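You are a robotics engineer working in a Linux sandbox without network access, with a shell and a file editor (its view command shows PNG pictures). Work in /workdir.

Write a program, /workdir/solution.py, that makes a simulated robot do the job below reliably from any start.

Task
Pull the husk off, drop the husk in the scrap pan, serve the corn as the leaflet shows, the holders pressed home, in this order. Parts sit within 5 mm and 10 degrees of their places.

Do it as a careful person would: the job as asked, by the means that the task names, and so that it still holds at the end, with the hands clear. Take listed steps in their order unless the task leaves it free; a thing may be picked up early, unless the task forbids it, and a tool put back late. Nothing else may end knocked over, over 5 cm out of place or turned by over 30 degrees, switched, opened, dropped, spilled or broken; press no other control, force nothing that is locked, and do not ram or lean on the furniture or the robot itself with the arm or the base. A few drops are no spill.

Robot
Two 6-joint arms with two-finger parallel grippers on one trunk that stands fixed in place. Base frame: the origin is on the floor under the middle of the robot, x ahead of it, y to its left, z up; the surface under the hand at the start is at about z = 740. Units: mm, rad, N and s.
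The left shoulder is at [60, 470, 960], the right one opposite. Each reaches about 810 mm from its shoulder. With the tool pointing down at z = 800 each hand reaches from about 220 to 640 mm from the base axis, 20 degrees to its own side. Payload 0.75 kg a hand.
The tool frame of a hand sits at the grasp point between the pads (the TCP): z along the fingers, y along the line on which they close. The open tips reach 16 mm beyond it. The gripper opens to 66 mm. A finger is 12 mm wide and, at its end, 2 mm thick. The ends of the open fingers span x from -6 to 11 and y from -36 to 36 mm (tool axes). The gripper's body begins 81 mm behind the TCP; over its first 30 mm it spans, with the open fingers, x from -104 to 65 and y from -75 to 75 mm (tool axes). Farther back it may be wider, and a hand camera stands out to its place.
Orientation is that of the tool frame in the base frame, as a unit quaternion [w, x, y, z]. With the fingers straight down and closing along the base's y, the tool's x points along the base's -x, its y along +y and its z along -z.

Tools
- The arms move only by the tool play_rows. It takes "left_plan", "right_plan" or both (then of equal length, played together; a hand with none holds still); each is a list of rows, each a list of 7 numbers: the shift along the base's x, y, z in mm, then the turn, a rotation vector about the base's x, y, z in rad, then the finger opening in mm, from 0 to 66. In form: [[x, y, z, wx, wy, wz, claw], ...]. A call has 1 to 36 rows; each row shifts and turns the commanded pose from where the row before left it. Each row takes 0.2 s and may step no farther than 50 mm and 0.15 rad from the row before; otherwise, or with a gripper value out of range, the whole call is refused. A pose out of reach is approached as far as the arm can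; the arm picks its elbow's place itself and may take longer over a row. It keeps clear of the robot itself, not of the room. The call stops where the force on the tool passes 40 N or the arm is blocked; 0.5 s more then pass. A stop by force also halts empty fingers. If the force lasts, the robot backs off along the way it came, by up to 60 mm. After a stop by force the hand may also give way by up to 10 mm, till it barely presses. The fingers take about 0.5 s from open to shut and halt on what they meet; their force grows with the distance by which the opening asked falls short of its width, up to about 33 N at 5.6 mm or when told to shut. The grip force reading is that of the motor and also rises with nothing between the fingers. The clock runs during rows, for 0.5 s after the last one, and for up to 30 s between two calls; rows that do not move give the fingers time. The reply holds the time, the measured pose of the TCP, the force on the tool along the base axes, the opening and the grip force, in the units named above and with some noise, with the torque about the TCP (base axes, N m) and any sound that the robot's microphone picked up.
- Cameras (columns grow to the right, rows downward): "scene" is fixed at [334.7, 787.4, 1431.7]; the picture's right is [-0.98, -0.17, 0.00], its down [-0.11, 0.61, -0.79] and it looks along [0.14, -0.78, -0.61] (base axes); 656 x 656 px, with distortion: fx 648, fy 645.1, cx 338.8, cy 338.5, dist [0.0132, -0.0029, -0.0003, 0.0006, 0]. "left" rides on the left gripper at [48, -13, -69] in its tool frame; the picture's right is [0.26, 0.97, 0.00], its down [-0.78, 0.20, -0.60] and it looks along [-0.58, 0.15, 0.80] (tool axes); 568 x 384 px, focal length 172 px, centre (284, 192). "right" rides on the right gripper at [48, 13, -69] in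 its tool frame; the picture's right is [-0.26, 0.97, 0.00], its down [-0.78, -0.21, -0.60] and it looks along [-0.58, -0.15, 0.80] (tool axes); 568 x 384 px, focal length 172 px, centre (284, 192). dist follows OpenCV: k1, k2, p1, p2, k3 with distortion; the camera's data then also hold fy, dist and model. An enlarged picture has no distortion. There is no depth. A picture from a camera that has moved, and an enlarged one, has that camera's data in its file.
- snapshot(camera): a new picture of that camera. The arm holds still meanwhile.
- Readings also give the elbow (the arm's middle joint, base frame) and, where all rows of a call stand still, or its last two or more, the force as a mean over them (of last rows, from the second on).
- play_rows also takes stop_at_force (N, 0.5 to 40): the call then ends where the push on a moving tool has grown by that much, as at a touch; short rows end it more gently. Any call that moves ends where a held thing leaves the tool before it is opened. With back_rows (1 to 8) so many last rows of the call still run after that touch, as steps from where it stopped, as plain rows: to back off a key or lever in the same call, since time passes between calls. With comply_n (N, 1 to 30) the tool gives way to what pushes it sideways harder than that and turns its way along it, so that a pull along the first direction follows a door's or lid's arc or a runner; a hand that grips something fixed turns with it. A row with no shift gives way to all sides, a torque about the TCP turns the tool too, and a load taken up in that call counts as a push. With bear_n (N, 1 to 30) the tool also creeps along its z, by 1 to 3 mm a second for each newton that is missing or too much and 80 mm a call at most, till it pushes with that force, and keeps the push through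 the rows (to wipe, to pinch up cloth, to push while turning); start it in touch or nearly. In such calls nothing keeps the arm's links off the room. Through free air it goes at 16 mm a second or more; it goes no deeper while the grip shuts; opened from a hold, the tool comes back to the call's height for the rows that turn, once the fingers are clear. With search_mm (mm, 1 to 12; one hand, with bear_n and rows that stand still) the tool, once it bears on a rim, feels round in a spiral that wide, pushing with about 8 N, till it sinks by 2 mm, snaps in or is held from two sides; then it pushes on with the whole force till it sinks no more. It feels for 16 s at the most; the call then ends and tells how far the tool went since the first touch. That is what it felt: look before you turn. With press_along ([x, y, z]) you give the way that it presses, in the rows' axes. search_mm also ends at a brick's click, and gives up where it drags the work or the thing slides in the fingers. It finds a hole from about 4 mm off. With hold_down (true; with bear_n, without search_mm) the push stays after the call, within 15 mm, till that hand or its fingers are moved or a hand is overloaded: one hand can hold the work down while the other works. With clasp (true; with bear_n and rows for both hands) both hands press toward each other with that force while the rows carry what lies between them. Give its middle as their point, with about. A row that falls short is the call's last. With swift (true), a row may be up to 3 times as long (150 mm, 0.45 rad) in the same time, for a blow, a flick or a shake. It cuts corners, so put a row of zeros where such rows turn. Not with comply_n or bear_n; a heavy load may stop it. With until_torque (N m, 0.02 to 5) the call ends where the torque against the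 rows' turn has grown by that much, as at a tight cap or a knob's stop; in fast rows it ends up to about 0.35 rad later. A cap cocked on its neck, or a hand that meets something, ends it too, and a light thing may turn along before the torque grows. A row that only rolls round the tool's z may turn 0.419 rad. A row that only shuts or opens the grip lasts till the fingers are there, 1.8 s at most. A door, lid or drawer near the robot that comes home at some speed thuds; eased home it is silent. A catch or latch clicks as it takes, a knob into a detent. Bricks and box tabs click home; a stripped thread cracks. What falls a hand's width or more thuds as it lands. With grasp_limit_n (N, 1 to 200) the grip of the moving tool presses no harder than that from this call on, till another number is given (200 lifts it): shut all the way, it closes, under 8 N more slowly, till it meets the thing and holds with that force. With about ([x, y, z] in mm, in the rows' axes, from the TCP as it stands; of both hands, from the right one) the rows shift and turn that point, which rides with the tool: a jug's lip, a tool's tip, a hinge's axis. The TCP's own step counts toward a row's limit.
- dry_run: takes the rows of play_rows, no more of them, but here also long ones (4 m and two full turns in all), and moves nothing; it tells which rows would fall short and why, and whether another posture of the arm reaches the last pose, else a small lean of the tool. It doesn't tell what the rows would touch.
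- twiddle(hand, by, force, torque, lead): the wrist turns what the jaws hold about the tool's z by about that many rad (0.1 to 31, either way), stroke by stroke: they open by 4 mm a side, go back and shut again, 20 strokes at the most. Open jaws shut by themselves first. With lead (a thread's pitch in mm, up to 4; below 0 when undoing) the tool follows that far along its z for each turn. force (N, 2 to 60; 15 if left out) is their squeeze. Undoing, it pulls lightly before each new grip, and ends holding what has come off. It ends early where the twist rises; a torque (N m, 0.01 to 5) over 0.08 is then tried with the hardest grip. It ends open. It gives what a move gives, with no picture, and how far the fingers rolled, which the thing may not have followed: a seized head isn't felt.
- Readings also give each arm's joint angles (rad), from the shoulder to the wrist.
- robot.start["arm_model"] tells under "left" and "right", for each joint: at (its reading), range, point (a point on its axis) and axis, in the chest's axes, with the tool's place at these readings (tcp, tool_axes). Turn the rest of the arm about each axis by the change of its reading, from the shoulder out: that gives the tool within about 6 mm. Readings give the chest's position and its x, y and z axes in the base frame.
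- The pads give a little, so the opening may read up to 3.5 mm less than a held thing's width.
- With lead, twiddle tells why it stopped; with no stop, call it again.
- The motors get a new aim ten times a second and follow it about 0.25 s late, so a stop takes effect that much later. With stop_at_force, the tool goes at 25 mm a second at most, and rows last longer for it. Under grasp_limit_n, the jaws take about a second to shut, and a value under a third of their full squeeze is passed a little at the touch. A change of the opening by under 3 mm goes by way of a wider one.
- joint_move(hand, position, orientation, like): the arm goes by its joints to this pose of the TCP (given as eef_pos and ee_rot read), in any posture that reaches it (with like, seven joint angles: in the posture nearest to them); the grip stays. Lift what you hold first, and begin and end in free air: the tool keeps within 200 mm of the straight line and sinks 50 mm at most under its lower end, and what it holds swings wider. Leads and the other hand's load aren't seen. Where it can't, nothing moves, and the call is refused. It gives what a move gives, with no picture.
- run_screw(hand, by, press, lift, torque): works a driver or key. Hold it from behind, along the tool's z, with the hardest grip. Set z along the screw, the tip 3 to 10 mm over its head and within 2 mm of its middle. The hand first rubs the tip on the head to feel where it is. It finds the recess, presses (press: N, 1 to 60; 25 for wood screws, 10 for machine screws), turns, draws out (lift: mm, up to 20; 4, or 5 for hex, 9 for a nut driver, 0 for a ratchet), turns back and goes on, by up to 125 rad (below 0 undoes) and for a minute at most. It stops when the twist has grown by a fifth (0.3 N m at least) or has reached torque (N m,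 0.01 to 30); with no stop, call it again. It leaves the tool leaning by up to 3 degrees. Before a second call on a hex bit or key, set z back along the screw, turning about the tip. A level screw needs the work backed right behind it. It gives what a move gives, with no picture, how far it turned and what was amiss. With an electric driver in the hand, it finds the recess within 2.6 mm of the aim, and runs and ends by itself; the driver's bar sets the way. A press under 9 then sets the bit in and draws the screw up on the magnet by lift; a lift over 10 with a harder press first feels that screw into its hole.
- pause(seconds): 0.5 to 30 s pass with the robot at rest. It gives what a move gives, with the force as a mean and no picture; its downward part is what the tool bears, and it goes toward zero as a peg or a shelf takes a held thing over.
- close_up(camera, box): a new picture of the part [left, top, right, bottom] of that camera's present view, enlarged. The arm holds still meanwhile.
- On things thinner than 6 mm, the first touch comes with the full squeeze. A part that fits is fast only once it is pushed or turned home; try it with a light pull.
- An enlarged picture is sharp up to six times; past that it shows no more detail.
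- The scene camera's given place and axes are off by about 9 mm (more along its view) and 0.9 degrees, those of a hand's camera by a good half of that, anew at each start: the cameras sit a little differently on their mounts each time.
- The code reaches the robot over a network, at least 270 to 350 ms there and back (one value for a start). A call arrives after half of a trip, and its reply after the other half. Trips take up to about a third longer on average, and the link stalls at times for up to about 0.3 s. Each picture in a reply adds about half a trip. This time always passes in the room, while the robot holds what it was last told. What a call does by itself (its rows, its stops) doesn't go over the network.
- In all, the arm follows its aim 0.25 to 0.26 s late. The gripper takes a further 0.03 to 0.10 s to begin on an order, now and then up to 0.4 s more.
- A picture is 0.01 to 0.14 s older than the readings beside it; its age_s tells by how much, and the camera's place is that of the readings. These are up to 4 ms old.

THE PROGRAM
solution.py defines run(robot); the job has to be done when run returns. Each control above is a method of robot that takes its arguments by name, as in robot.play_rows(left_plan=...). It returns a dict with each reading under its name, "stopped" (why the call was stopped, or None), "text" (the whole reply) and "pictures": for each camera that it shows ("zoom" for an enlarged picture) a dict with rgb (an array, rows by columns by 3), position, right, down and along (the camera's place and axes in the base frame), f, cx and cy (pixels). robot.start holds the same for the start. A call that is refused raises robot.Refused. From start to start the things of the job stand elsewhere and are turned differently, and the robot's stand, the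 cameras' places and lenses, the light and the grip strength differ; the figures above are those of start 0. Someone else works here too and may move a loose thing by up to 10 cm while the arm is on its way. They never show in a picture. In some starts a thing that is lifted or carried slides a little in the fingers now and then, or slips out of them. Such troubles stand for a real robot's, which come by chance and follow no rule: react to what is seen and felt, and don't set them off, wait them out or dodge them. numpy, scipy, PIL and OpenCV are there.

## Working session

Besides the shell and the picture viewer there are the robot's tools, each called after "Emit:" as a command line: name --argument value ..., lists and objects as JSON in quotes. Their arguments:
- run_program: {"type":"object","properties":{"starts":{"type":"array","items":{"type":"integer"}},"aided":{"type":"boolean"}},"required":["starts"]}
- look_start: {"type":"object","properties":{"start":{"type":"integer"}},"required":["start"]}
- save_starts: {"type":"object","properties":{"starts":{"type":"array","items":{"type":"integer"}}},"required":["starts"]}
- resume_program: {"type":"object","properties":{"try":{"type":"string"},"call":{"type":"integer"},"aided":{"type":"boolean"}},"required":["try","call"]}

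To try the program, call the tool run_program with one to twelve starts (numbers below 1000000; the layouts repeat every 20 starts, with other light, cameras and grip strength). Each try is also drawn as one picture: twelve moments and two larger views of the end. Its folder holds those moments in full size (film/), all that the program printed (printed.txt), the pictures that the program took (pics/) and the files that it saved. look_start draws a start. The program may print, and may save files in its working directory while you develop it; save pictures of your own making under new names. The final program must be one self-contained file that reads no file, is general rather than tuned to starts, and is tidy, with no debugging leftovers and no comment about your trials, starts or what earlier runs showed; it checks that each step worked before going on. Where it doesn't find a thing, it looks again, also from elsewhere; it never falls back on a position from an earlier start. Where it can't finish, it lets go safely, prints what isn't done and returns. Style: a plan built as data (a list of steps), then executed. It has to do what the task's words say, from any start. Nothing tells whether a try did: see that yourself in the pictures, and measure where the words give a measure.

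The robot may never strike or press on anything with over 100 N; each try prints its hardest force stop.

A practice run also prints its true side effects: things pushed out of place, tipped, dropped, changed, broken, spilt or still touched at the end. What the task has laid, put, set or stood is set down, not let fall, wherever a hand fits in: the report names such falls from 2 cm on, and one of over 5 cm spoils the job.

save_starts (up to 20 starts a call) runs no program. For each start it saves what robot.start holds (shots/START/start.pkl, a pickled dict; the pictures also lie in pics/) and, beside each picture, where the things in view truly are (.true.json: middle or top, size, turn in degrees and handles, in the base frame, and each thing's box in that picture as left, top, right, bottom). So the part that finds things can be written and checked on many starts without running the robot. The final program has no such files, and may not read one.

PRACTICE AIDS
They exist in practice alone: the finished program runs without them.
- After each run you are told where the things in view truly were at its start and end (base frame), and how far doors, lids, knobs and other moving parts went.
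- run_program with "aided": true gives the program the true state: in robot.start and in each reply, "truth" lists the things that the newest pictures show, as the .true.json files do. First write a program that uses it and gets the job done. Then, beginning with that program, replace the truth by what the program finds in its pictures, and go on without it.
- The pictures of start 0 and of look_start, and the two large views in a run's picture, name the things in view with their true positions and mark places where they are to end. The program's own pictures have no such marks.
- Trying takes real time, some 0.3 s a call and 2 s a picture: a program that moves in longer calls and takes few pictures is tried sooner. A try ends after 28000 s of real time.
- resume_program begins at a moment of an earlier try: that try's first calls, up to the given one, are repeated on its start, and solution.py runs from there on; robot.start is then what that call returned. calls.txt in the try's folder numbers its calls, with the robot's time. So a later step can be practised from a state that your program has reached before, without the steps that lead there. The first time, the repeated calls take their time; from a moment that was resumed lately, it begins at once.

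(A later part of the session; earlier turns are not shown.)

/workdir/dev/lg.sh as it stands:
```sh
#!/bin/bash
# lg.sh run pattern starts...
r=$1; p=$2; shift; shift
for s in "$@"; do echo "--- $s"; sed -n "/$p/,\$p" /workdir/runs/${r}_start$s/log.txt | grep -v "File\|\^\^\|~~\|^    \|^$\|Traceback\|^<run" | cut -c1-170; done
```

Emit:
run_program --starts '[130,131,132,133,134,135,136,137,138,139]'

```text
start 130: the program ran to its end; ended at 930 s after 494 calls; force stops 0; side effects: none; picture: runs/038_start130/film.png
truly, at the start (base frame, mm): husk middle [332.0, 329.0, 778.0], turned -94.0 degrees; scrap pan inside top [528.0, -266.0, 744.0], turned 96.0 degrees; corn server middle [439.0, 8.0, 749.0], turned -83.0 degrees; trimmed cob middle [329.0, 262.0, 778.0], turned 88.0 degrees; trimmed cob middle [406.0, 267.0, 774.0], turned -98.0 degrees; trimmed cob middle [483.0, 263.0, 774.0], turned -98.0 degrees; trimmed cob middle [560.0, 259.0, 774.0], turned -98.0 degrees; butter crock middle [358.0, -390.0, 770.0], turned -93.0 degrees; corn holder middle [345.0, -186.0, 786.0], turned -93.0 degrees; corn holder middle [343.0, -232.0, 786.0], turned -93.0 degrees; corn holder middle [340.0, -278.0, 786.0], turned -93.0 degrees; corn holder middle [338.0, -324.0, 786.0], turned -93.0 degrees; corn holder middle [393.0, -189.0, 786.0], turned -93.0 degrees; corn holder middle [391.0, -235.0, 786.0], turned -93.0 degrees; corn holder middle [388.0, -280.0, 786.0], turned -93.0 degrees; corn holder middle [386.0, -326.0, 786.0], turned -93.0 degrees
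truly, at the end (base frame, mm): husk middle [526.0, -258.0, 771.0], turned 6.0 degrees; scrap pan inside top [528.0, -266.0, 744.0], turned 96.0 degrees; corn server middle [435.0, 16.0, 749.0], turned -82.0 degrees; trimmed cob middle [310.0, -1.0, 770.0], turned -108.0 degrees; trimmed cob middle [372.0, 8.0, 770.0], turned 8.0 degrees; trimmed cob middle [438.0, 16.0, 770.0], turned 9.0 degrees; trimmed cob middle [501.0, 26.0, 771.0], turned -172.0 degrees; butter crock middle [566.0, 34.0, 766.0], turned 13.0 degrees; corn holder middle [451.0, -68.0, 770.0], turned -171.0 degrees; corn holder middle [512.0, -59.0, 770.0], turned -173.0 degrees; corn holder middle [298.0, 83.0, 770.0], turned 7.0 degrees; corn holder middle [361.0, 92.0, 770.0], turned 2.0 degrees; corn holder middle [424.0, 100.0, 770.0], turned 7.0 degrees; corn holder middle [489.0, 110.0, 771.0], turned 10.0 degrees; holder board middle [364.0, -292.0, 758.0], turned -93.0 degrees; cob board middle [446.0, 303.0, 748.0], turned -93.0 degrees
[930s #494] done

start 131: the program ran to its end; ended at 912 s after 496 calls; force stops 0; side effects: none; picture: runs/038_start131/film.png
truly, at the start (base frame, mm): husk middle [340.0, 366.0, 778.0], turned -100.0 degrees; scrap pan inside top [530.0, -290.0, 744.0], turned 90.0 degrees; corn server middle [448.0, -32.0, 749.0], turned -88.0 degrees; trimmed cob middle [329.0, 300.0, 778.0], turned 82.0 degrees; trimmed cob middle [406.0, 297.0, 774.0], turned -105.0 degrees; trimmed cob middle [482.0, 284.0, 774.0], turned -105.0 degrees; trimmed cob middle [559.0, 272.0, 774.0], turned -105.0 degrees; butter crock middle [374.0, -389.0, 770.0], turned -87.0 degrees; corn holder middle [341.0, -187.0, 786.0], turned -87.0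 degrees; corn holder middle [343.0, -233.0, 786.0], turned -87.0 degrees; corn holder middle [345.0, -279.0, 786.0], turned -87.0 degrees; corn holder middle [347.0, -325.0, 786.0], turned -87.0 degrees; corn holder middle [389.0, -185.0, 786.0], turned -87.0 degrees; corn holder middle [391.0, -231.0, 786.0], turned -87.0 degrees; corn holder middle [393.0, -277.0, 786.0], turned -87.0 degrees; corn holder middle [395.0, -323.0, 786.0], turned -87.0 degrees
truly, at the end (base frame, mm): husk middle [526.0, -283.0, 771.0], turned 2.0 degrees; scrap pan inside top [530.0, -290.0, 744.0], turned 90.0 degrees; corn server middle [452.0, 12.0, 749.0], turned -91.0 degrees; trimmed cob middle [327.0, 15.0, 770.0], turned -118.0 degrees; trimmed cob middle [390.0, 14.0, 770.0], turned -1.0 degrees; trimmed cob middle [453.0, 11.0, 770.0], turned -1.0 degrees; trimmed cob middle [518.0, 10.0, 770.0], turned -1.0 degrees; butter crock middle [586.0, 9.0, 766.0], turned -64.0 degrees; corn holder middle [325.0, -70.0, 770.0], turned 179.0 degrees; corn holder middle [388.0, -71.0, 770.0], turned 178.0 degrees; corn holder middle [451.0, -74.0, 770.0], turned 179.0 degrees; corn holder middle [515.0, -75.0, 770.0], turned 179.0 degrees; corn holder middle [329.0, 100.0, 770.0], turned 180.0 degrees; corn holder middle [392.0, 99.0, 770.0], turned 180.0 degrees; corn holder middle [456.0, 96.0, 770.0], turned -160.0 degrees; corn holder middle [520.0, 95.0, 770.0], turned -2.0 degrees
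[912s #496] done

start 132: the program ran to its end; ended at 955 s after 508 calls; force stops 0; side effects: none; picture: runs/038_start132/film.png
truly, at the start (base frame, mm): husk middle [330.0, 315.0, 778.0], turned -91.0 degrees; scrap pan inside top [529.0, -264.0, 744.0], turned 92.0 degrees; corn server middle [455.0, 15.0, 749.0], turned -86.0 degrees; trimmed cob middle [330.0, 248.0, 778.0], turned 91.0 degrees; trimmed cob middle [407.0, 257.0, 774.0], turned -95.0 degrees; trimmed cob middle [484.0, 257.0, 774.0], turned -95.0 degrees; trimmed cob middle [561.0, 257.0, 774.0], turned -96.0 degrees; butter crock middle [366.0, -378.0, 770.0], turned -95.0 degrees; corn holder middle [361.0, -174.0, 786.0], turned -95.0 degrees; corn holder middle [356.0, -219.0, 786.0], turned -95.0 degrees; corn holder middle [352.0, -265.0, 786.0], turned -95.0 degrees; corn holder middle [348.0, -311.0, 786.0], turned -95.0 degrees; corn holder middle [408.0, -178.0, 786.0], turned -95.0 degrees; corn holder middle [404.0, -224.0, 786.0], turned -95.0 degrees; corn holder middle [400.0, -270.0, 786.0], turned -95.0 degrees; corn holder middle [396.0, -315.0, 786.0], turned -95.0 degrees
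truly, at the end (base frame, mm): husk middle [523.0, -255.0, 771.0], turned 6.0 degrees; scrap pan inside top [529.0, -264.0, 744.0], turned 92.0 degrees; corn server middle [451.0, 24.0, 749.0], turned -86.0 degrees; trimmed cob middle [325.0, 11.0, 770.0], turned -5.0 degrees; trimmed cob middle [388.0, 18.0, 770.0], turned 4.0 degrees; trimmed cob middle [452.0, 22.0, 770.0], turned 4.0 degrees; trimmed cob middle [516.0, 27.0, 770.0], turned -104.0 degrees; butter crock middle [584.0, 32.0, 766.0], turned 11.0 degrees; corn holder middle [395.0, -67.0, 770.0], turned -176.0 degrees; corn holder middle [459.0, -63.0, 770.0], turned -176.0 degrees; corn holder middle [523.0, -57.0, 770.0], turned -175.0 degrees; corn holder middle [318.0, 96.0, 770.0], turned 3.0 degrees; corn holder middle [382.0, 103.0, 770.0], turned 1.0 degrees; corn holder middle [446.0, 106.0, 770.0], turned -160.0 degrees; corn holder middle [510.0, 112.0, 770.0], turned 4.0 degrees; holder board middle [375.0, -280.0, 758.0], turned -95.0 degrees
[955s #508] done

start 133: the program ran to its end; ended at 962 s after 506 calls; force stops 0; side effects: none; picture: runs/038_start133/film.png
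truly, at the start (base frame, mm): husk middle [330.0, 315.0, 778.0], turned -91.0 degrees; scrap pan inside top [504.0, -280.0, 744.0], turned 91.0 degrees; corn server middle [447.0, -18.0, 749.0], turned -92.0 degrees; trimmed cob middle [330.0, 248.0, 778.0], turned 91.0 degrees; trimmed cob middle [407.0, 257.0, 774.0], turned -95.0 degrees; trimmed cob middle [484.0, 257.0, 774.0], turned -95.0 degrees; trimmed cob middle [561.0, 257.0, 774.0], turned -96.0 degrees; butter crock middle [361.0, -374.0, 770.0], turned -90.0 degrees; corn holder middle [337.0, -171.0, 786.0], turned -90.0 degrees; corn holder middle [337.0, -217.0, 786.0], turned -90.0 degrees; corn holder middle [337.0, -263.0, 786.0], turned -90.0 degrees; corn holder middle [337.0, -309.0, 786.0], turned -90.0 degrees; corn holder middle [385.0, -171.0, 786.0], turned -90.0 degrees; corn holder middle [385.0, -217.0, 786.0], turned -90.0 degrees; corn holder middle [385.0, -263.0, 786.0], turned -90.0 degrees; corn holder middle [385.0, -309.0, 786.0], turned -90.0 degrees
truly, at the end (base frame, mm): husk middle [499.0, -267.0, 771.0], turned 68.0 degrees; scrap pan inside top [504.0, -280.0, 744.0], turned 91.0 degrees; corn server middle [463.0, 47.0, 749.0], turned -93.0 degrees; trimmed cob middle [337.0, 53.0, 770.0], turned -118.0 degrees; trimmed cob middle [401.0, 48.0, 770.0], turned -118.0 degrees; trimmed cob middle [465.0, 47.0, 770.0], turned -118.0 degrees; trimmed cob middle [530.0, 44.0, 771.0], turned -3.0 degrees; butter crock middle [597.0, 40.0, 766.0], turned -10.0 degrees; corn holder middle [397.0, -37.0, 770.0], turned 177.0 degrees; corn holder middle [462.0, -38.0, 770.0], turned 177.0 degrees; corn holder middle [525.0, -41.0, 771.0], turned 177.0 degrees; corn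 holder middle [341.0, 138.0, 770.0], turned -5.0 degrees; corn holder middle [405.0, 133.0, 770.0], turned -4.0 degrees; corn holder middle [469.0, 132.0, 770.0], turned -4.0 degrees; corn holder middle [535.0, 129.0, 770.0], turned 179.0 degrees; holder board middle [361.0, -276.0, 758.0], turned -90.0 degrees
[961s #506] done

start 134: the program ran to its end; ended at 855 s after 469 calls; force stops 0; side effects: none; picture: runs/038_start134/film.png
truly, at the start (base frame, mm): husk middle [330.0, 315.0, 778.0], turned -91.0 degrees; scrap pan inside top [521.0, -287.0, 744.0], turned 93.0 degrees; corn server middle [448.0, -14.0, 749.0], turned -91.0 degrees; trimmed cob middle [330.0, 248.0, 778.0], turned 91.0 degrees; trimmed cob middle [407.0, 257.0, 774.0], turned -95.0 degrees; trimmed cob middle [484.0, 257.0, 774.0], turned -95.0 degrees; trimmed cob middle [561.0, 257.0, 774.0], turned -96.0 degrees; butter crock middle [358.0, -384.0, 770.0], turned -93.0 degrees; corn holder middle [346.0, -180.0, 786.0], turned -93.0 degrees; corn holder middle [343.0, -226.0, 786.0], turned -93.0 degrees; corn holder middle [340.0, -272.0, 786.0], turned -93.0 degrees; corn holder middle [338.0, -318.0, 786.0], turned -93.0 degrees; corn holder middle [393.0, -183.0, 786.0], turned -93.0 degrees; corn holder middle [391.0, -229.0, 786.0], turned -93.0 degrees; corn holder middle [388.0, -275.0, 786.0], turned -93.0 degrees; corn holder middle [386.0, -320.0, 786.0], turned -93.0 degrees
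truly, at the end (base frame, mm): husk middle [519.0, -281.0, 771.0], turned 4.0 degrees; scrap pan inside top [521.0, -287.0, 744.0], turned 93.0 degrees; corn server middle [435.0, 5.0, 749.0], turned -91.0 degrees; trimmed cob middle [310.0, 5.0, 770.0], turned -115.0 degrees; trimmed cob middle [374.0, 6.0, 771.0], turned -2.0 degrees; trimmed cob middle [437.0, 4.0, 770.0], turned 0.0 degrees; trimmed cob middle [501.0, 2.0, 770.0], turned -110.0 degrees; butter crock middle [567.0, 2.0, 766.0], turned -107.0 degrees; corn holder middle [310.0, -80.0, 770.0], turned 180.0 degrees; corn holder middle [371.0, -79.0, 770.0], turned 178.0 degrees; corn holder middle [437.0, -81.0, 770.0], turned 180.0 degrees; corn holder middle [501.0, -83.0, 770.0], turned -179.0 degrees; corn holder middle [310.0, 90.0, 770.0], turned -1.0 degrees; corn holder middle [376.0, 91.0, 770.0], turned -5.0 degrees; corn holder middle [437.0, 89.0, 770.0], turned -179.0 degrees; corn holder middle [501.0, 87.0, 770.0], turned 0.0 degrees
[855s #469] done

start 135: the program ran to its end; ended at 949 s after 505 calls; force stops 0; side effects: none; picture: runs/038_start135/film.png
truly, at the start (base frame, mm): husk middle [330.0, 315.0, 778.0], turned -91.0 degrees; scrap pan inside top [530.0, -290.0, 744.0], turned 90.0 degrees; corn server middle [462.0, -30.0, 749.0], turned -94.0 degrees; trimmed cob middle [330.0, 248.0, 778.0], turned 91.0 degrees; trimmed cob middle [407.0, 257.0, 774.0], turned -95.0 degrees; trimmed cob middle [484.0, 257.0, 774.0], turned -95.0 degrees; trimmed cob middle [561.0, 257.0, 774.0], turned -96.0 degrees; butter crock middle [365.0, -388.0, 770.0], turned -90.0 degrees; corn holder middle [341.0, -185.0, 786.0], turned -90.0 degrees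; corn holder middle [341.0, -231.0, 786.0], turned -90.0 degrees; corn holder middle [341.0, -277.0, 786.0], turned -90.0 degrees; corn holder middle [341.0, -323.0, 786.0], turned -90.0 degrees; corn holder middle [389.0, -185.0, 786.0], turned -90.0 degrees; corn holder middle [389.0, -231.0, 786.0], turned -90.0 degrees; corn holder middle [389.0, -277.0, 786.0], turned -90.0 degrees; corn holder middle [389.0, -323.0, 786.0], turned -90.0 degrees
truly, at the end (base frame, mm): husk middle [527.0, -282.0, 771.0], turned 3.0 degrees; scrap pan inside top [530.0, -290.0, 744.0], turned 90.0 degrees; corn server middle [401.0, 36.0, 749.0], turned -94.0 degrees; trimmed cob middle [275.0, 43.0, 770.0], turned -3.0 degrees; trimmed cob middle [338.0, 39.0, 770.0], turned -4.0 degrees; trimmed cob middle [403.0, 38.0, 770.0], turned -3.0 degrees; trimmed cob middle [467.0, 30.0, 771.0], turned -4.0 degrees; butter crock middle [535.0, 29.0, 766.0], turned -81.0 degrees; corn holder middle [270.0, -41.0, 770.0], turned 177.0 degrees; corn holder middle [333.0, -46.0, 770.0], turned 176.0 degrees; corn holder middle [398.0, -47.0, 770.0], turned 177.0 degrees; corn holder middle [461.0, -55.0, 771.0], turned 177.0 degrees; corn holder middle [280.0, 129.0, 770.0], turned 178.0 degrees; corn holder middle [344.0, 124.0, 770.0], turned 178.0 degrees; corn holder middle [407.0, 123.0, 770.0], turned 178.0 degrees; corn holder middle [472.0, 115.0, 770.0], turned 179.0 degrees
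[233s #106] TROUBLE lay cob 1 in its groove the cob does not lie in the middle of its groove
[949s #505] done

start 136: the program ran to its end; ended at 916 s after 494 calls; force stops 0; side effects: none; picture: runs/038_start136/film.png
truly, at the start (base frame, mm): husk middle [327.0, 322.0, 778.0], turned -89.0 degrees; scrap pan inside top [532.0, -289.0, 744.0], turned 86.0 degrees; corn server middle [445.0, 13.0, 749.0], turned -91.0 degrees; trimmed cob middle [329.0, 255.0, 778.0], turned 92.0 degrees; trimmed cob middle [405.0, 266.0, 774.0], turned -94.0 degrees; trimmed cob middle [482.0, 269.0, 774.0], turned -94.0 degrees; trimmed cob middle [559.0, 271.0, 774.0], turned -94.0 degrees; butter crock middle [372.0, -386.0, 770.0], turned -88.0 degrees; corn holder middle [342.0, -184.0, 786.0], turned -88.0 degrees; corn holder middle [343.0, -230.0, 786.0], turned -88.0 degrees; corn holder middle [345.0, -276.0, 786.0], turned -88.0 degrees; corn holder middle [346.0, -322.0, 786.0], turned -88.0 degrees; corn holder middle [390.0, -183.0, 786.0], turned -88.0 degrees; corn holder middle [391.0, -229.0, 786.0], turned -88.0 degrees; corn holder middle [393.0, -275.0, 786.0], turned -88.0 degrees; corn holder middle [394.0, -321.0, 786.0], turned -88.0 degrees
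truly, at the end (base frame, mm): husk middle [534.0, -285.0, 771.0], turned -3.0 degrees; scrap pan inside top [532.0, -289.0, 744.0], turned 86.0 degrees; corn server middle [445.0, 13.0, 749.0], turned -91.0 degrees; trimmed cob middle [319.0, 14.0, 771.0], turned 0.0 degrees; trimmed cob middle [383.0, 12.0, 770.0], turned -117.0 degrees; trimmed cob middle [446.0, 13.0, 770.0], turned -1.0 degrees; trimmed cob middle [510.0, 13.0, 770.0], turned -1.0 degrees; butter crock middle [578.0, 11.0, 766.0], turned -56.0 degrees; corn holder middle [320.0, -71.0, 770.0], turned -180.0 degrees; corn holder middle [383.0, -73.0, 770.0], turned 180.0 degrees; corn holder middle [445.0, -72.0, 770.0], turned 179.0 degrees; corn holder middle [510.0, -72.0, 770.0], turned 179.0 degrees; corn holder middle [319.0, 99.0, 770.0], turned -3.0 degrees; corn holder middle [383.0, 97.0, 770.0], turned -2.0 degrees; corn holder middle [447.0, 98.0, 770.0], turned -6.0 degrees; corn holder middle [511.0, 98.0, 770.0], turned -1.0 degrees
[746s #412] TROUBLE set the butter crock in  the crock is not where it was
[916s #494] done

start 137: the program ran to its end; ended at 526 s after 305 calls; force stops 0; side effects: cob holder5 is still touched; picture: runs/038_start137/film.png
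truly, at the start (base frame, mm): husk middle [330.0, 315.0, 778.0], turned -91.0 degrees; scrap pan inside top [535.0, -285.0, 744.0], turned 88.0 degrees; corn server middle [449.0, -27.0, 749.0], turned -87.0 degrees; trimmed cob middle [330.0, 248.0, 778.0], turned 91.0 degrees; trimmed cob middle [407.0, 257.0, 774.0], turned -95.0 degrees; trimmed cob middle [484.0, 257.0, 774.0], turned -95.0 degrees; trimmed cob middle [561.0, 257.0, 774.0], turned -96.0 degrees; butter crock middle [365.0, -388.0, 770.0], turned -90.0 degrees; corn holder middle [341.0, -185.0, 786.0], turned -90.0 degrees; corn holder middle [341.0, -231.0, 786.0], turned -90.0 degrees; corn holder middle [341.0, -277.0, 786.0], turned -90.0 degrees; corn holder middle [341.0, -323.0, 786.0], turned -90.0 degrees; corn holder middle [389.0, -185.0, 786.0], turned -90.0 degrees; corn holder middle [389.0, -231.0, 786.0], turned -90.0 degrees; corn holder middle [389.0, -277.0, 786.0], turned -90.0 degrees; corn holder middle [389.0, -323.0, 786.0], turned -90.0 degrees
truly, at the end (base frame, mm): husk middle [534.0, -278.0, 771.0], turned 2.0 degrees; scrap pan inside top [535.0, -285.0, 744.0], turned 88.0 degrees; corn server middle [443.0, 8.0, 749.0], turned -88.0 degrees; trimmed cob middle [317.0, 2.0, 770.0], turned 3.0 degrees; trimmed cob middle [382.0, 7.0, 770.0], turned -147.0 degrees; trimmed cob middle [484.0, 257.0, 774.0], turned -32.0 degrees; trimmed cob middle [561.0, 257.0, 774.0], turned -32.0 degrees; butter crock middle [365.0, -388.0, 770.0], turned -90.0 degrees; corn holder middle [321.0, -83.0, 770.0], turned -177.0 degrees; corn holder middle [341.0, -231.0, 786.0], turned -90.0 degrees; corn holder middle [341.0, -277.0, 786.0], turned -90.0 degrees; corn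 holder middle [341.0, -323.0, 786.0], turned -90.0 degrees; corn holder middle [313.0, 87.0, 770.0], turned 179.0 degrees; corn holder middle [367.0, 121.0, 870.0], turned -85.0 degrees; corn holder middle [389.0, -277.0, 786.0], turned -90.0 degrees; corn holder middle [389.0, -323.0, 786.0], turned -90.0 degrees
[238s #119] TROUBLE press the holders of cob the holder is not where it was
[247s #126] TROUBLE press the holders of cob the holder is not where it was
[399s #220] TROUBLE press the holders of cob the holder is not where it was
[440s #244] TROUBLE press the holders of cob the holder is not where it was
[454s #254] TROUBLE press the holders of cob the holder is not where it was
[468s #264] TROUBLE press the holders of cob the holder is not where it was
[482s #274] TROUBLE press the holders of cob the holder is not where it was
[496s #284] TROUBLE press the holders of cob the holder is not where it was
[510s #294] TROUBLE press the holders of cob the holder is not where it was
[524s #304] TROUBLE press the holders of cob the holder is not where it was
[526s #305] GAVE UP

start 138: the program ran to its end; ended at 910 s after 486 calls; force stops 0; side effects: none; picture: runs/038_start138/film.png
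truly, at the start (base frame, mm): husk middle [330.0, 315.0, 778.0], turned -91.0 degrees; scrap pan inside top [514.0, -273.0, 744.0], turned 91.0 degrees; corn server middle [454.0, -13.0, 749.0], turned -93.0 degrees; trimmed cob middle [330.0, 248.0, 778.0], turned 91.0 degrees; trimmed cob middle [407.0, 257.0, 774.0], turned -95.0 degrees; trimmed cob middle [484.0, 257.0, 774.0], turned -95.0 degrees; trimmed cob middle [561.0, 257.0, 774.0], turned -96.0 degrees; butter crock middle [360.0, -371.0, 770.0], turned -91.0 degrees; corn holder middle [340.0, -167.0, 786.0], turned -91.0 degrees; corn holder middle [339.0, -213.0, 786.0], turned -91.0 degrees; corn holder middle [338.0, -259.0, 786.0], turned -91.0 degrees; corn holder middle [337.0, -305.0, 786.0], turned -91.0 degrees; corn holder middle [388.0, -169.0, 786.0], turned -91.0 degrees; corn holder middle [387.0, -215.0, 786.0], turned -91.0 degrees; corn holder middle [386.0, -260.0, 786.0], turned -91.0 degrees; corn holder middle [385.0, -306.0, 786.0], turned -91.0 degrees
truly, at the end (base frame, mm): husk middle [512.0, -261.0, 771.0], turned 1.0 degrees; scrap pan inside top [514.0, -273.0, 744.0], turned 91.0 degrees; corn server middle [451.0, 27.0, 749.0], turned -95.0 degrees; trimmed cob middle [328.0, 38.0, 770.0], turned -5.0 degrees; trimmed cob middle [389.0, 32.0, 770.0], turned -122.0 degrees; trimmed cob middle [453.0, 27.0, 770.0], turned -5.0 degrees; trimmed cob middle [517.0, 21.0, 770.0], turned -113.0 degrees; butter crock middle [585.0, 14.0, 766.0], turned 32.0 degrees; corn holder middle [321.0, -47.0, 770.0], turned 175.0 degrees; corn holder middle [382.0, -52.0, 770.0], turned 175.0 degrees; corn holder middle [446.0, -58.0, 770.0], turned 175.0 degrees; corn holder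 middle [510.0, -64.0, 770.0], turned 175.0 degrees; corn holder middle [335.0, 122.0, 770.0], turned 176.0 degrees; corn holder middle [396.0, 117.0, 770.0], turned -11.0 degrees; corn holder middle [460.0, 112.0, 770.0], turned -5.0 degrees; corn holder middle [524.0, 106.0, 770.0], turned -6.0 degrees
[910s #486] done

start 139: the program ran to its end; ended at 900 s after 491 calls; force stops 0; side effects: none; picture: runs/038_start139/film.png
truly, at the start (base frame, mm): husk middle [329.0, 320.0, 778.0], turned -90.0 degrees; scrap pan inside top [530.0, -290.0, 744.0], turned 90.0 degrees; corn server middle [442.0, -17.0, 749.0], turned -96.0 degrees; trimmed cob middle [331.0, 253.0, 778.0], turned 92.0 degrees; trimmed cob middle [408.0, 263.0, 774.0], turned -94.0 degrees; trimmed cob middle [485.0, 265.0, 774.0], turned -94.0 degrees; trimmed cob middle [562.0, 267.0, 774.0], turned -94.0 degrees; butter crock middle [365.0, -388.0, 770.0], turned -91.0 degrees; corn holder middle [346.0, -185.0, 786.0], turned -91.0 degrees; corn holder middle [345.0, -231.0, 786.0], turned -91.0 degrees; corn holder middle [344.0, -277.0, 786.0], turned -91.0 degrees; corn holder middle [342.0, -323.0, 786.0], turned -91.0 degrees; corn holder middle [394.0, -186.0, 786.0], turned -91.0 degrees; corn holder middle [393.0, -232.0, 786.0], turned -91.0 degrees; corn holder middle [392.0, -278.0, 786.0], turned -91.0 degrees; corn holder middle [390.0, -324.0, 786.0], turned -91.0 degrees
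truly, at the end (base frame, mm): husk middle [529.0, -284.0, 771.0], turned 91.0 degrees; scrap pan inside top [530.0, -290.0, 744.0], turned 90.0 degrees; corn server middle [428.0, 15.0, 749.0], turned -97.0 degrees; trimmed cob middle [304.0, 29.0, 770.0], turned -7.0 degrees; trimmed cob middle [366.0, 22.0, 770.0], turned -7.0 degrees; trimmed cob middle [430.0, 14.0, 770.0], turned -7.0 degrees; trimmed cob middle [494.0, 9.0, 770.0], turned -6.0 degrees; butter crock middle [562.0, 0.0, 766.0], turned -84.0 degrees; corn holder middle [293.0, -55.0, 770.0], turned 173.0 degrees; corn holder middle [357.0, -62.0, 770.0], turned 173.0 degrees; corn holder middle [420.0, -70.0, 770.0], turned 174.0 degrees; corn holder middle [485.0, -76.0, 770.0], turned 174.0 degrees; corn holder middle [315.0, 114.0, 770.0], turned 175.0 degrees; corn holder middle [376.0, 107.0, 770.0], turned 180.0 degrees; corn holder middle [440.0, 99.0, 770.0], turned -8.0 degrees; corn holder middle [503.0, 93.0, 770.0], turned -5.0 degrees
[900s #491] done
```

```bash
cd /workdir; dev/lg.sh 038 "press the holders of cob 1" 137 | grep -v " down " | head -150
```

```text
--- 137
[231s #116] ===== press the holders of cob 1 home
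[238s #119] see holder v028 [0.0] []
[238s #119] TROUBLE press the holders of cob the holder is not where it was
[240s #120] ===== press the holders of cob 1 home
[243s #123] search holder v030 [(0.62), (0.59), (0.41), (0.3), (0.29), (0.17), (0.21), (0.19), (0.2)]
[243s #124] confirm holder 0.72 [ 386.3 -187.   776. ] [-0.  0.  1.]
[247s #126] see holder v032 [0.0] []
[247s #126] TROUBLE press the holders of cob the holder is not where it was
[249s #127] ===== press the holders of cob 1 home
[252s #130] search holder v034 [(0.63), (0.59), (0.34), (0.46), (0.27), (0.17), (0.21), (0.18), (0.15), (0.15), (0.25)]
[252s #131] confirm holder 0.72 [ 386.5 -187.3  776. ] [-0.  0.  1.]
[256s #133] see holder v036 [(0.53)] [-0.4 -0.2 -0. ]
[261s #136] shut right holder 14.8 [-0.5 -0.9 -0. ]
[273s #140] see holder v037 [(0.64)] [ 1.2 -0.3  1. ]
[285s #148] shut left holder 14.6 [-0.6  0.3 -4.1]
[291s #152] see holder v038 [(0.33)] [ 0.4 -1.5 -0. ]
[301s #155] shut right holder 14.6 [0.9 0.  0.8]
[310s #158] held holder v039 0.89 [ 3.9 -0.9 -5.8] 70.0
[310s #158] wrist [ 0.  0. 57.] [16.2 -0.9  7.4]
[317s #161] held holder v040 0.63 [ 0.2 -0.2 -2.6] 68.0
[317s #161] wrist [ 0.  0. 57.] [23.5 -0.2 11.7]
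[320s #163] held holder v041 0.85 [ 0.  0. -0.] 70.0
[320s #163] hole left v041 [-0.2 -0.5  0. ]
[320s #164] held holder v042 0.63 [-0.2  0.   0.6] 68.0
[320s #164] hole right v042 [-0.2 -0.3  0. ]
[323s #165] push None 25.2:26.4[ 1.1 -0.9]F2.6 25.2:24.4[-1.3  2. ]F0.6
[324s #166] push None 23.7:24.2[-0.8 -0.5]F2.8 23.7:23.7[0.4 1. ]F-3.0
[326s #167] push None 22.6:21.7[1.  1.1]F3.2 22.6:23.6[-1.4 -1.3]F-3.7
[327s #168] push None 21.8:20.9[0.2 1.1]F2.8 21.8:23.4[-1.2 -1.1]F-3.2
[328s #169] push None 21.5:20.4[0.4 1.1]F-1.7
[331s #172] push 0 20.0:19.4[-0.2 -0.1]F2.1 20.0:20.3[0.5 1. ]F-2.4
[332s #173] push 1 18.0:17.4[0.2 1. ]F3.4 18.0:17.9[-1.4  0.9]F-3.2
[334s #174] push 2 15.0:14.9[0.7 1.1]F5.0 15.0:15.1[-0.1  0.8]F-3.9
[334s #175] likeness 0.90 0.9
[334s #176] likeness 0.95 -1.2
[334s #176] depth [('left', (5.5)), ('right', (4.8))]
[336s #177] push 2 12.1:12.6[1.9 1.2]F6.4 9.9:12.2[1.2 0.4]F-6.5
[338s #178] push 4 9.0:9.1[-0.1  1.8]F5.9 7.0:8.0[-0.2  1.3]F-6.0
[339s #179] push 4 5.9:7.7[0.6 0.9]F8.2 4.1:6.7[0.3 0.3]F-9.5
[341s #180] push 7 2.7:6.1[2.3 1.2]F11.6 1.3:4.3[1.3 0.4]F-14.1
[342s #181] TEXT heard: snap
[342s #181] push 11 0.3:2.9[0.7 1.3]F14.0 -0.3:2.0[1.6 0.9]F-13.1
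[344s #182] TEXT heard: snap
[344s #182] push 14 0.2:1.1[-0.   2.1]F17.6 -0.2:-0.5[0.4 1.5]F-15.8
[345s #183] push 7 -0.1:-0.9[-0.9  2.5]F8.5 0.1:1.9[-1.1  2.4]F-0.8
[346s #184] push 0 0.6:1.5[-0.9  2. ]F-3.8 -0.6:-0.7[-1.5  1.3]F-3.7
[348s #185] push 0 0.2:0.7[-0.2  1.6]F3.6 -0.2:0.2[-1.3  0.9]F4.1
[358s #192] server v047 0.8 298 [-0.3 -0.3 -0.1 -0.   0.1  0. ]
[358s #193] see cob v048 [(0.86)] [-0.9 -0.7  0.1]
[358s #193] cob off [0.7 1.1] -0.6981509368264653
[358s #194] collar v049 0.9 [ 0.1  0.2 75.3]
[358s #195] collar v050 0.9 [ -0.5   0.4 -75.3]
[358s #195] collars [ 74.7 -76. ]
[358s #195] ===== lay cob 2 in its groove
[364s #197] see cob v051 [(0.91)] [0.8 0.2 0. ]
[372s #202] shut left cob 43.7 [-0.3  0.1 -0.7]
[376s #204] server v052 0.81 103 [-0.2  0.6  0.8 -0.1  0.  -0. ]
[376s #204] held cob v052 0.88 [-1.1 -1.   0. ] 60.0
[393s #216] server v053 0.75 161 [-0.8  0.3 -0.1 -0.  -0.   0. ]
[393s #217] see cob v054 [(0.93)] [-1.1  2.4  0. ]
[393s #217] cob off [-0.8  1. ] 2.084560913291206
[393s #217] ===== press the holders of cob 2 home
[399s #220] see holder v055 [0.0] []
[399s #220] TROUBLE press the holders of cob the holder is not where it was
[401s #221] ===== press the holders of cob 2 home
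[404s #224] search holder v057 [(0.44), (0.28), (0.08)]
[404s #225] confirm holder 0.44 [ 386.1 -233.9  776. ] [ 0. -0.  1.]
[408s #227] see holder v059 [(0.35)] [ 0.2  0.5 -0. ]
[416s #232] shut right holder 14.8 [-1.2 -1.  -0.3]
[428s #236] see holder v060 [(0.62)] [ 0.8 -0.6  1.2]
[434s #240] shut left holder 14.8 [ 1.1 -0.5 -0.2]
[440s #244] see holder v061 [0.0] []
[440s #244] TROUBLE press the holders of cob the holder is not where it was
[442s #245] ===== press the holders of cob 2 home
[445s #248] search holder v063 [(0.08), (0.12), (0.1), (0.06), (0.05), (0.24), (0.15), (0.18), (0.15)]
[445s #248] search holder v062 [(0.45), (0.34), (0.22), (0.18), (0.18), (0.0), (0.63), (0.23), (0.18), (0.18), (0.19), (0.19), (0.0)]
[449s #251] search holder v065 [(0.19), (0.62), (0.56), (0.52), (0.73), (0.46), (0.15), (0.28), (0.3), (0.19), (0.06), (0.04), (0.0), (0.38), (0.42), (0.43), (0.3), (0.28
[449s #252] confirm holder 0.81 [ 336.9 -231.1  775.9] [0. 0. 1.]
[454s #254] see holder v067 [0.0] []
[454s #254] TROUBLE press the holders of cob the holder is not where it was
[456s #255] ===== press the holders of cob 2 home
[459s #258] search holder v069 [(0.06), (0.23)]
[459s #258] search holder v068 [(0.49), (0.42), (0.22), (0.15), (0.21), (0.6), (0.18), (0.17), (0.22), (0.22)]
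[463s #261] search holder v071 [(0.66), (0.22), (0.6), (0.57), (0.45), (0.72), (0.16), (0.28), (0.33), (0.09), (0.09), (0.37), (0.4), (0.45), (0.3), (0.31), (0.13), (0.17
[463s #262] confirm holder 0.79 [ 336.9 -231.1  775.9] [0. 0. 1.]
[468s #264] see holder v073 [0.0, 0.0] []
[468s #264] TROUBLE press the holders of cob the holder is not where it was
[470s #265] ===== press the holders of cob 2 home
[472s #268] search holder v075 [(0.08), (0.23)]
[472s #268] search holder v074 [(0.46), (0.38), (0.12), (0.18), (0.11), (0.16), (0.0), (0.0), (0.63), (0.13), (0.15), (0.18), (0.08), (0.01), (0.2), (0.2), (0.05), (0.06)
[477s #271] search holder v077 [(0.22), (0.66), (0.63), (0.55), (0.48), (0.73), (0.16), (0.29), (0.33), (0.09), (0.09), (0.37), (0.41), (0.4), (0.3), (0.33), (0.13), (0.1
[477s #272] confirm holder 0.79 [ 336.9 -231.2  775.9] [0. 0. 1.]
[482s #274] see holder v079 [0.0, 0.0] []
[482s #274] TROUBLE press the holders of cob the holder is not where it was
[484s #275] ===== press the holders of cob 2 home
[486s #278] search holder v081 [(0.09), (0.22)]
[486s #278] search holder v080 [(0.48), (0.33), (0.22), (0.16), (0.16), (0.62), (0.19), (0.21), (0.2), (0.3), (0.2)]
[491s #281] search holder v083 [(0.22), (0.65), (0.57), (0.54), (0.7), (0.44), (0.16), (0.35), (0.11), (0.3), (0.04), (0.37), (0.39), (0.48), (0.28), (0.3), (0.14), (0.16
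[491s #282] confirm holder 0.8 [ 336.9 -231.3  775.9] [0. 0. 1.]
[496s #284] see holder v085 [0.0] []
[496s #284] TROUBLE press the holders of cob the holder is not where it was
[498s #285] ===== press the holders of cob 2 home
[500s #288] search holder v087 [(0.06), (0.24)]
[500s #288] search holder v086 [(0.42), (0.37), (0.21), (0.19), (0.19), (0.0), (0.04), (0.1), (0.13), (0.0), (0.59), (0.18), (0.12), (0.21), (0.09), (0.21), (0.03), (0.03
[505s #291] search holder v089 [(0.66), (0.21), (0.62), (0.58), (0.46), (0.75), (0.19), (0.33), (0.21), (0.08), (0.36), (0.43), (0.46), (0.3), (0.33), (0.18), (0.17), (0.
[505s #292] confirm holder 0.79 [ 337.  -231.5  775.9] [0. 0. 1.]
[510s #294] see holder v091 [0.0] []
[510s #294] TROUBLE press the holders of cob the holder is not where it was
[512s #295] ===== press the holders of cob 2 home
[514s #298] search holder v093 [(0.08), (0.11), (0.1), (0.07), (0.08), (0.23), (0.16), (0.18), (0.16)]
[514s #298] search holder v092 [(0.48), (0.42), (0.2), (0.19), (0.18), (0.01), (0.11), (0.58), (0.16), (0.12), (0.18), (0.22), (0.21), (0.1), (0.06)]
[519s #301] search holder v095 [(0.22), (0.65), (0.57), (0.51), (0.73), (0.43), (0.15), (0.37), (0.3), (0.05), (0.19), (0.04), (0.0), (0.37), (0.42), (0.44), (0.2), (0.3)
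[519s #302] confirm holder 0.82 [ 336.9 -231.3  775.9] [0. 0. 1.]
[524s #304] see holder v097 [0.0] []
[524s #304] TROUBLE press the holders of cob the holder is not where it was
[526s #305] GAVE UP
```

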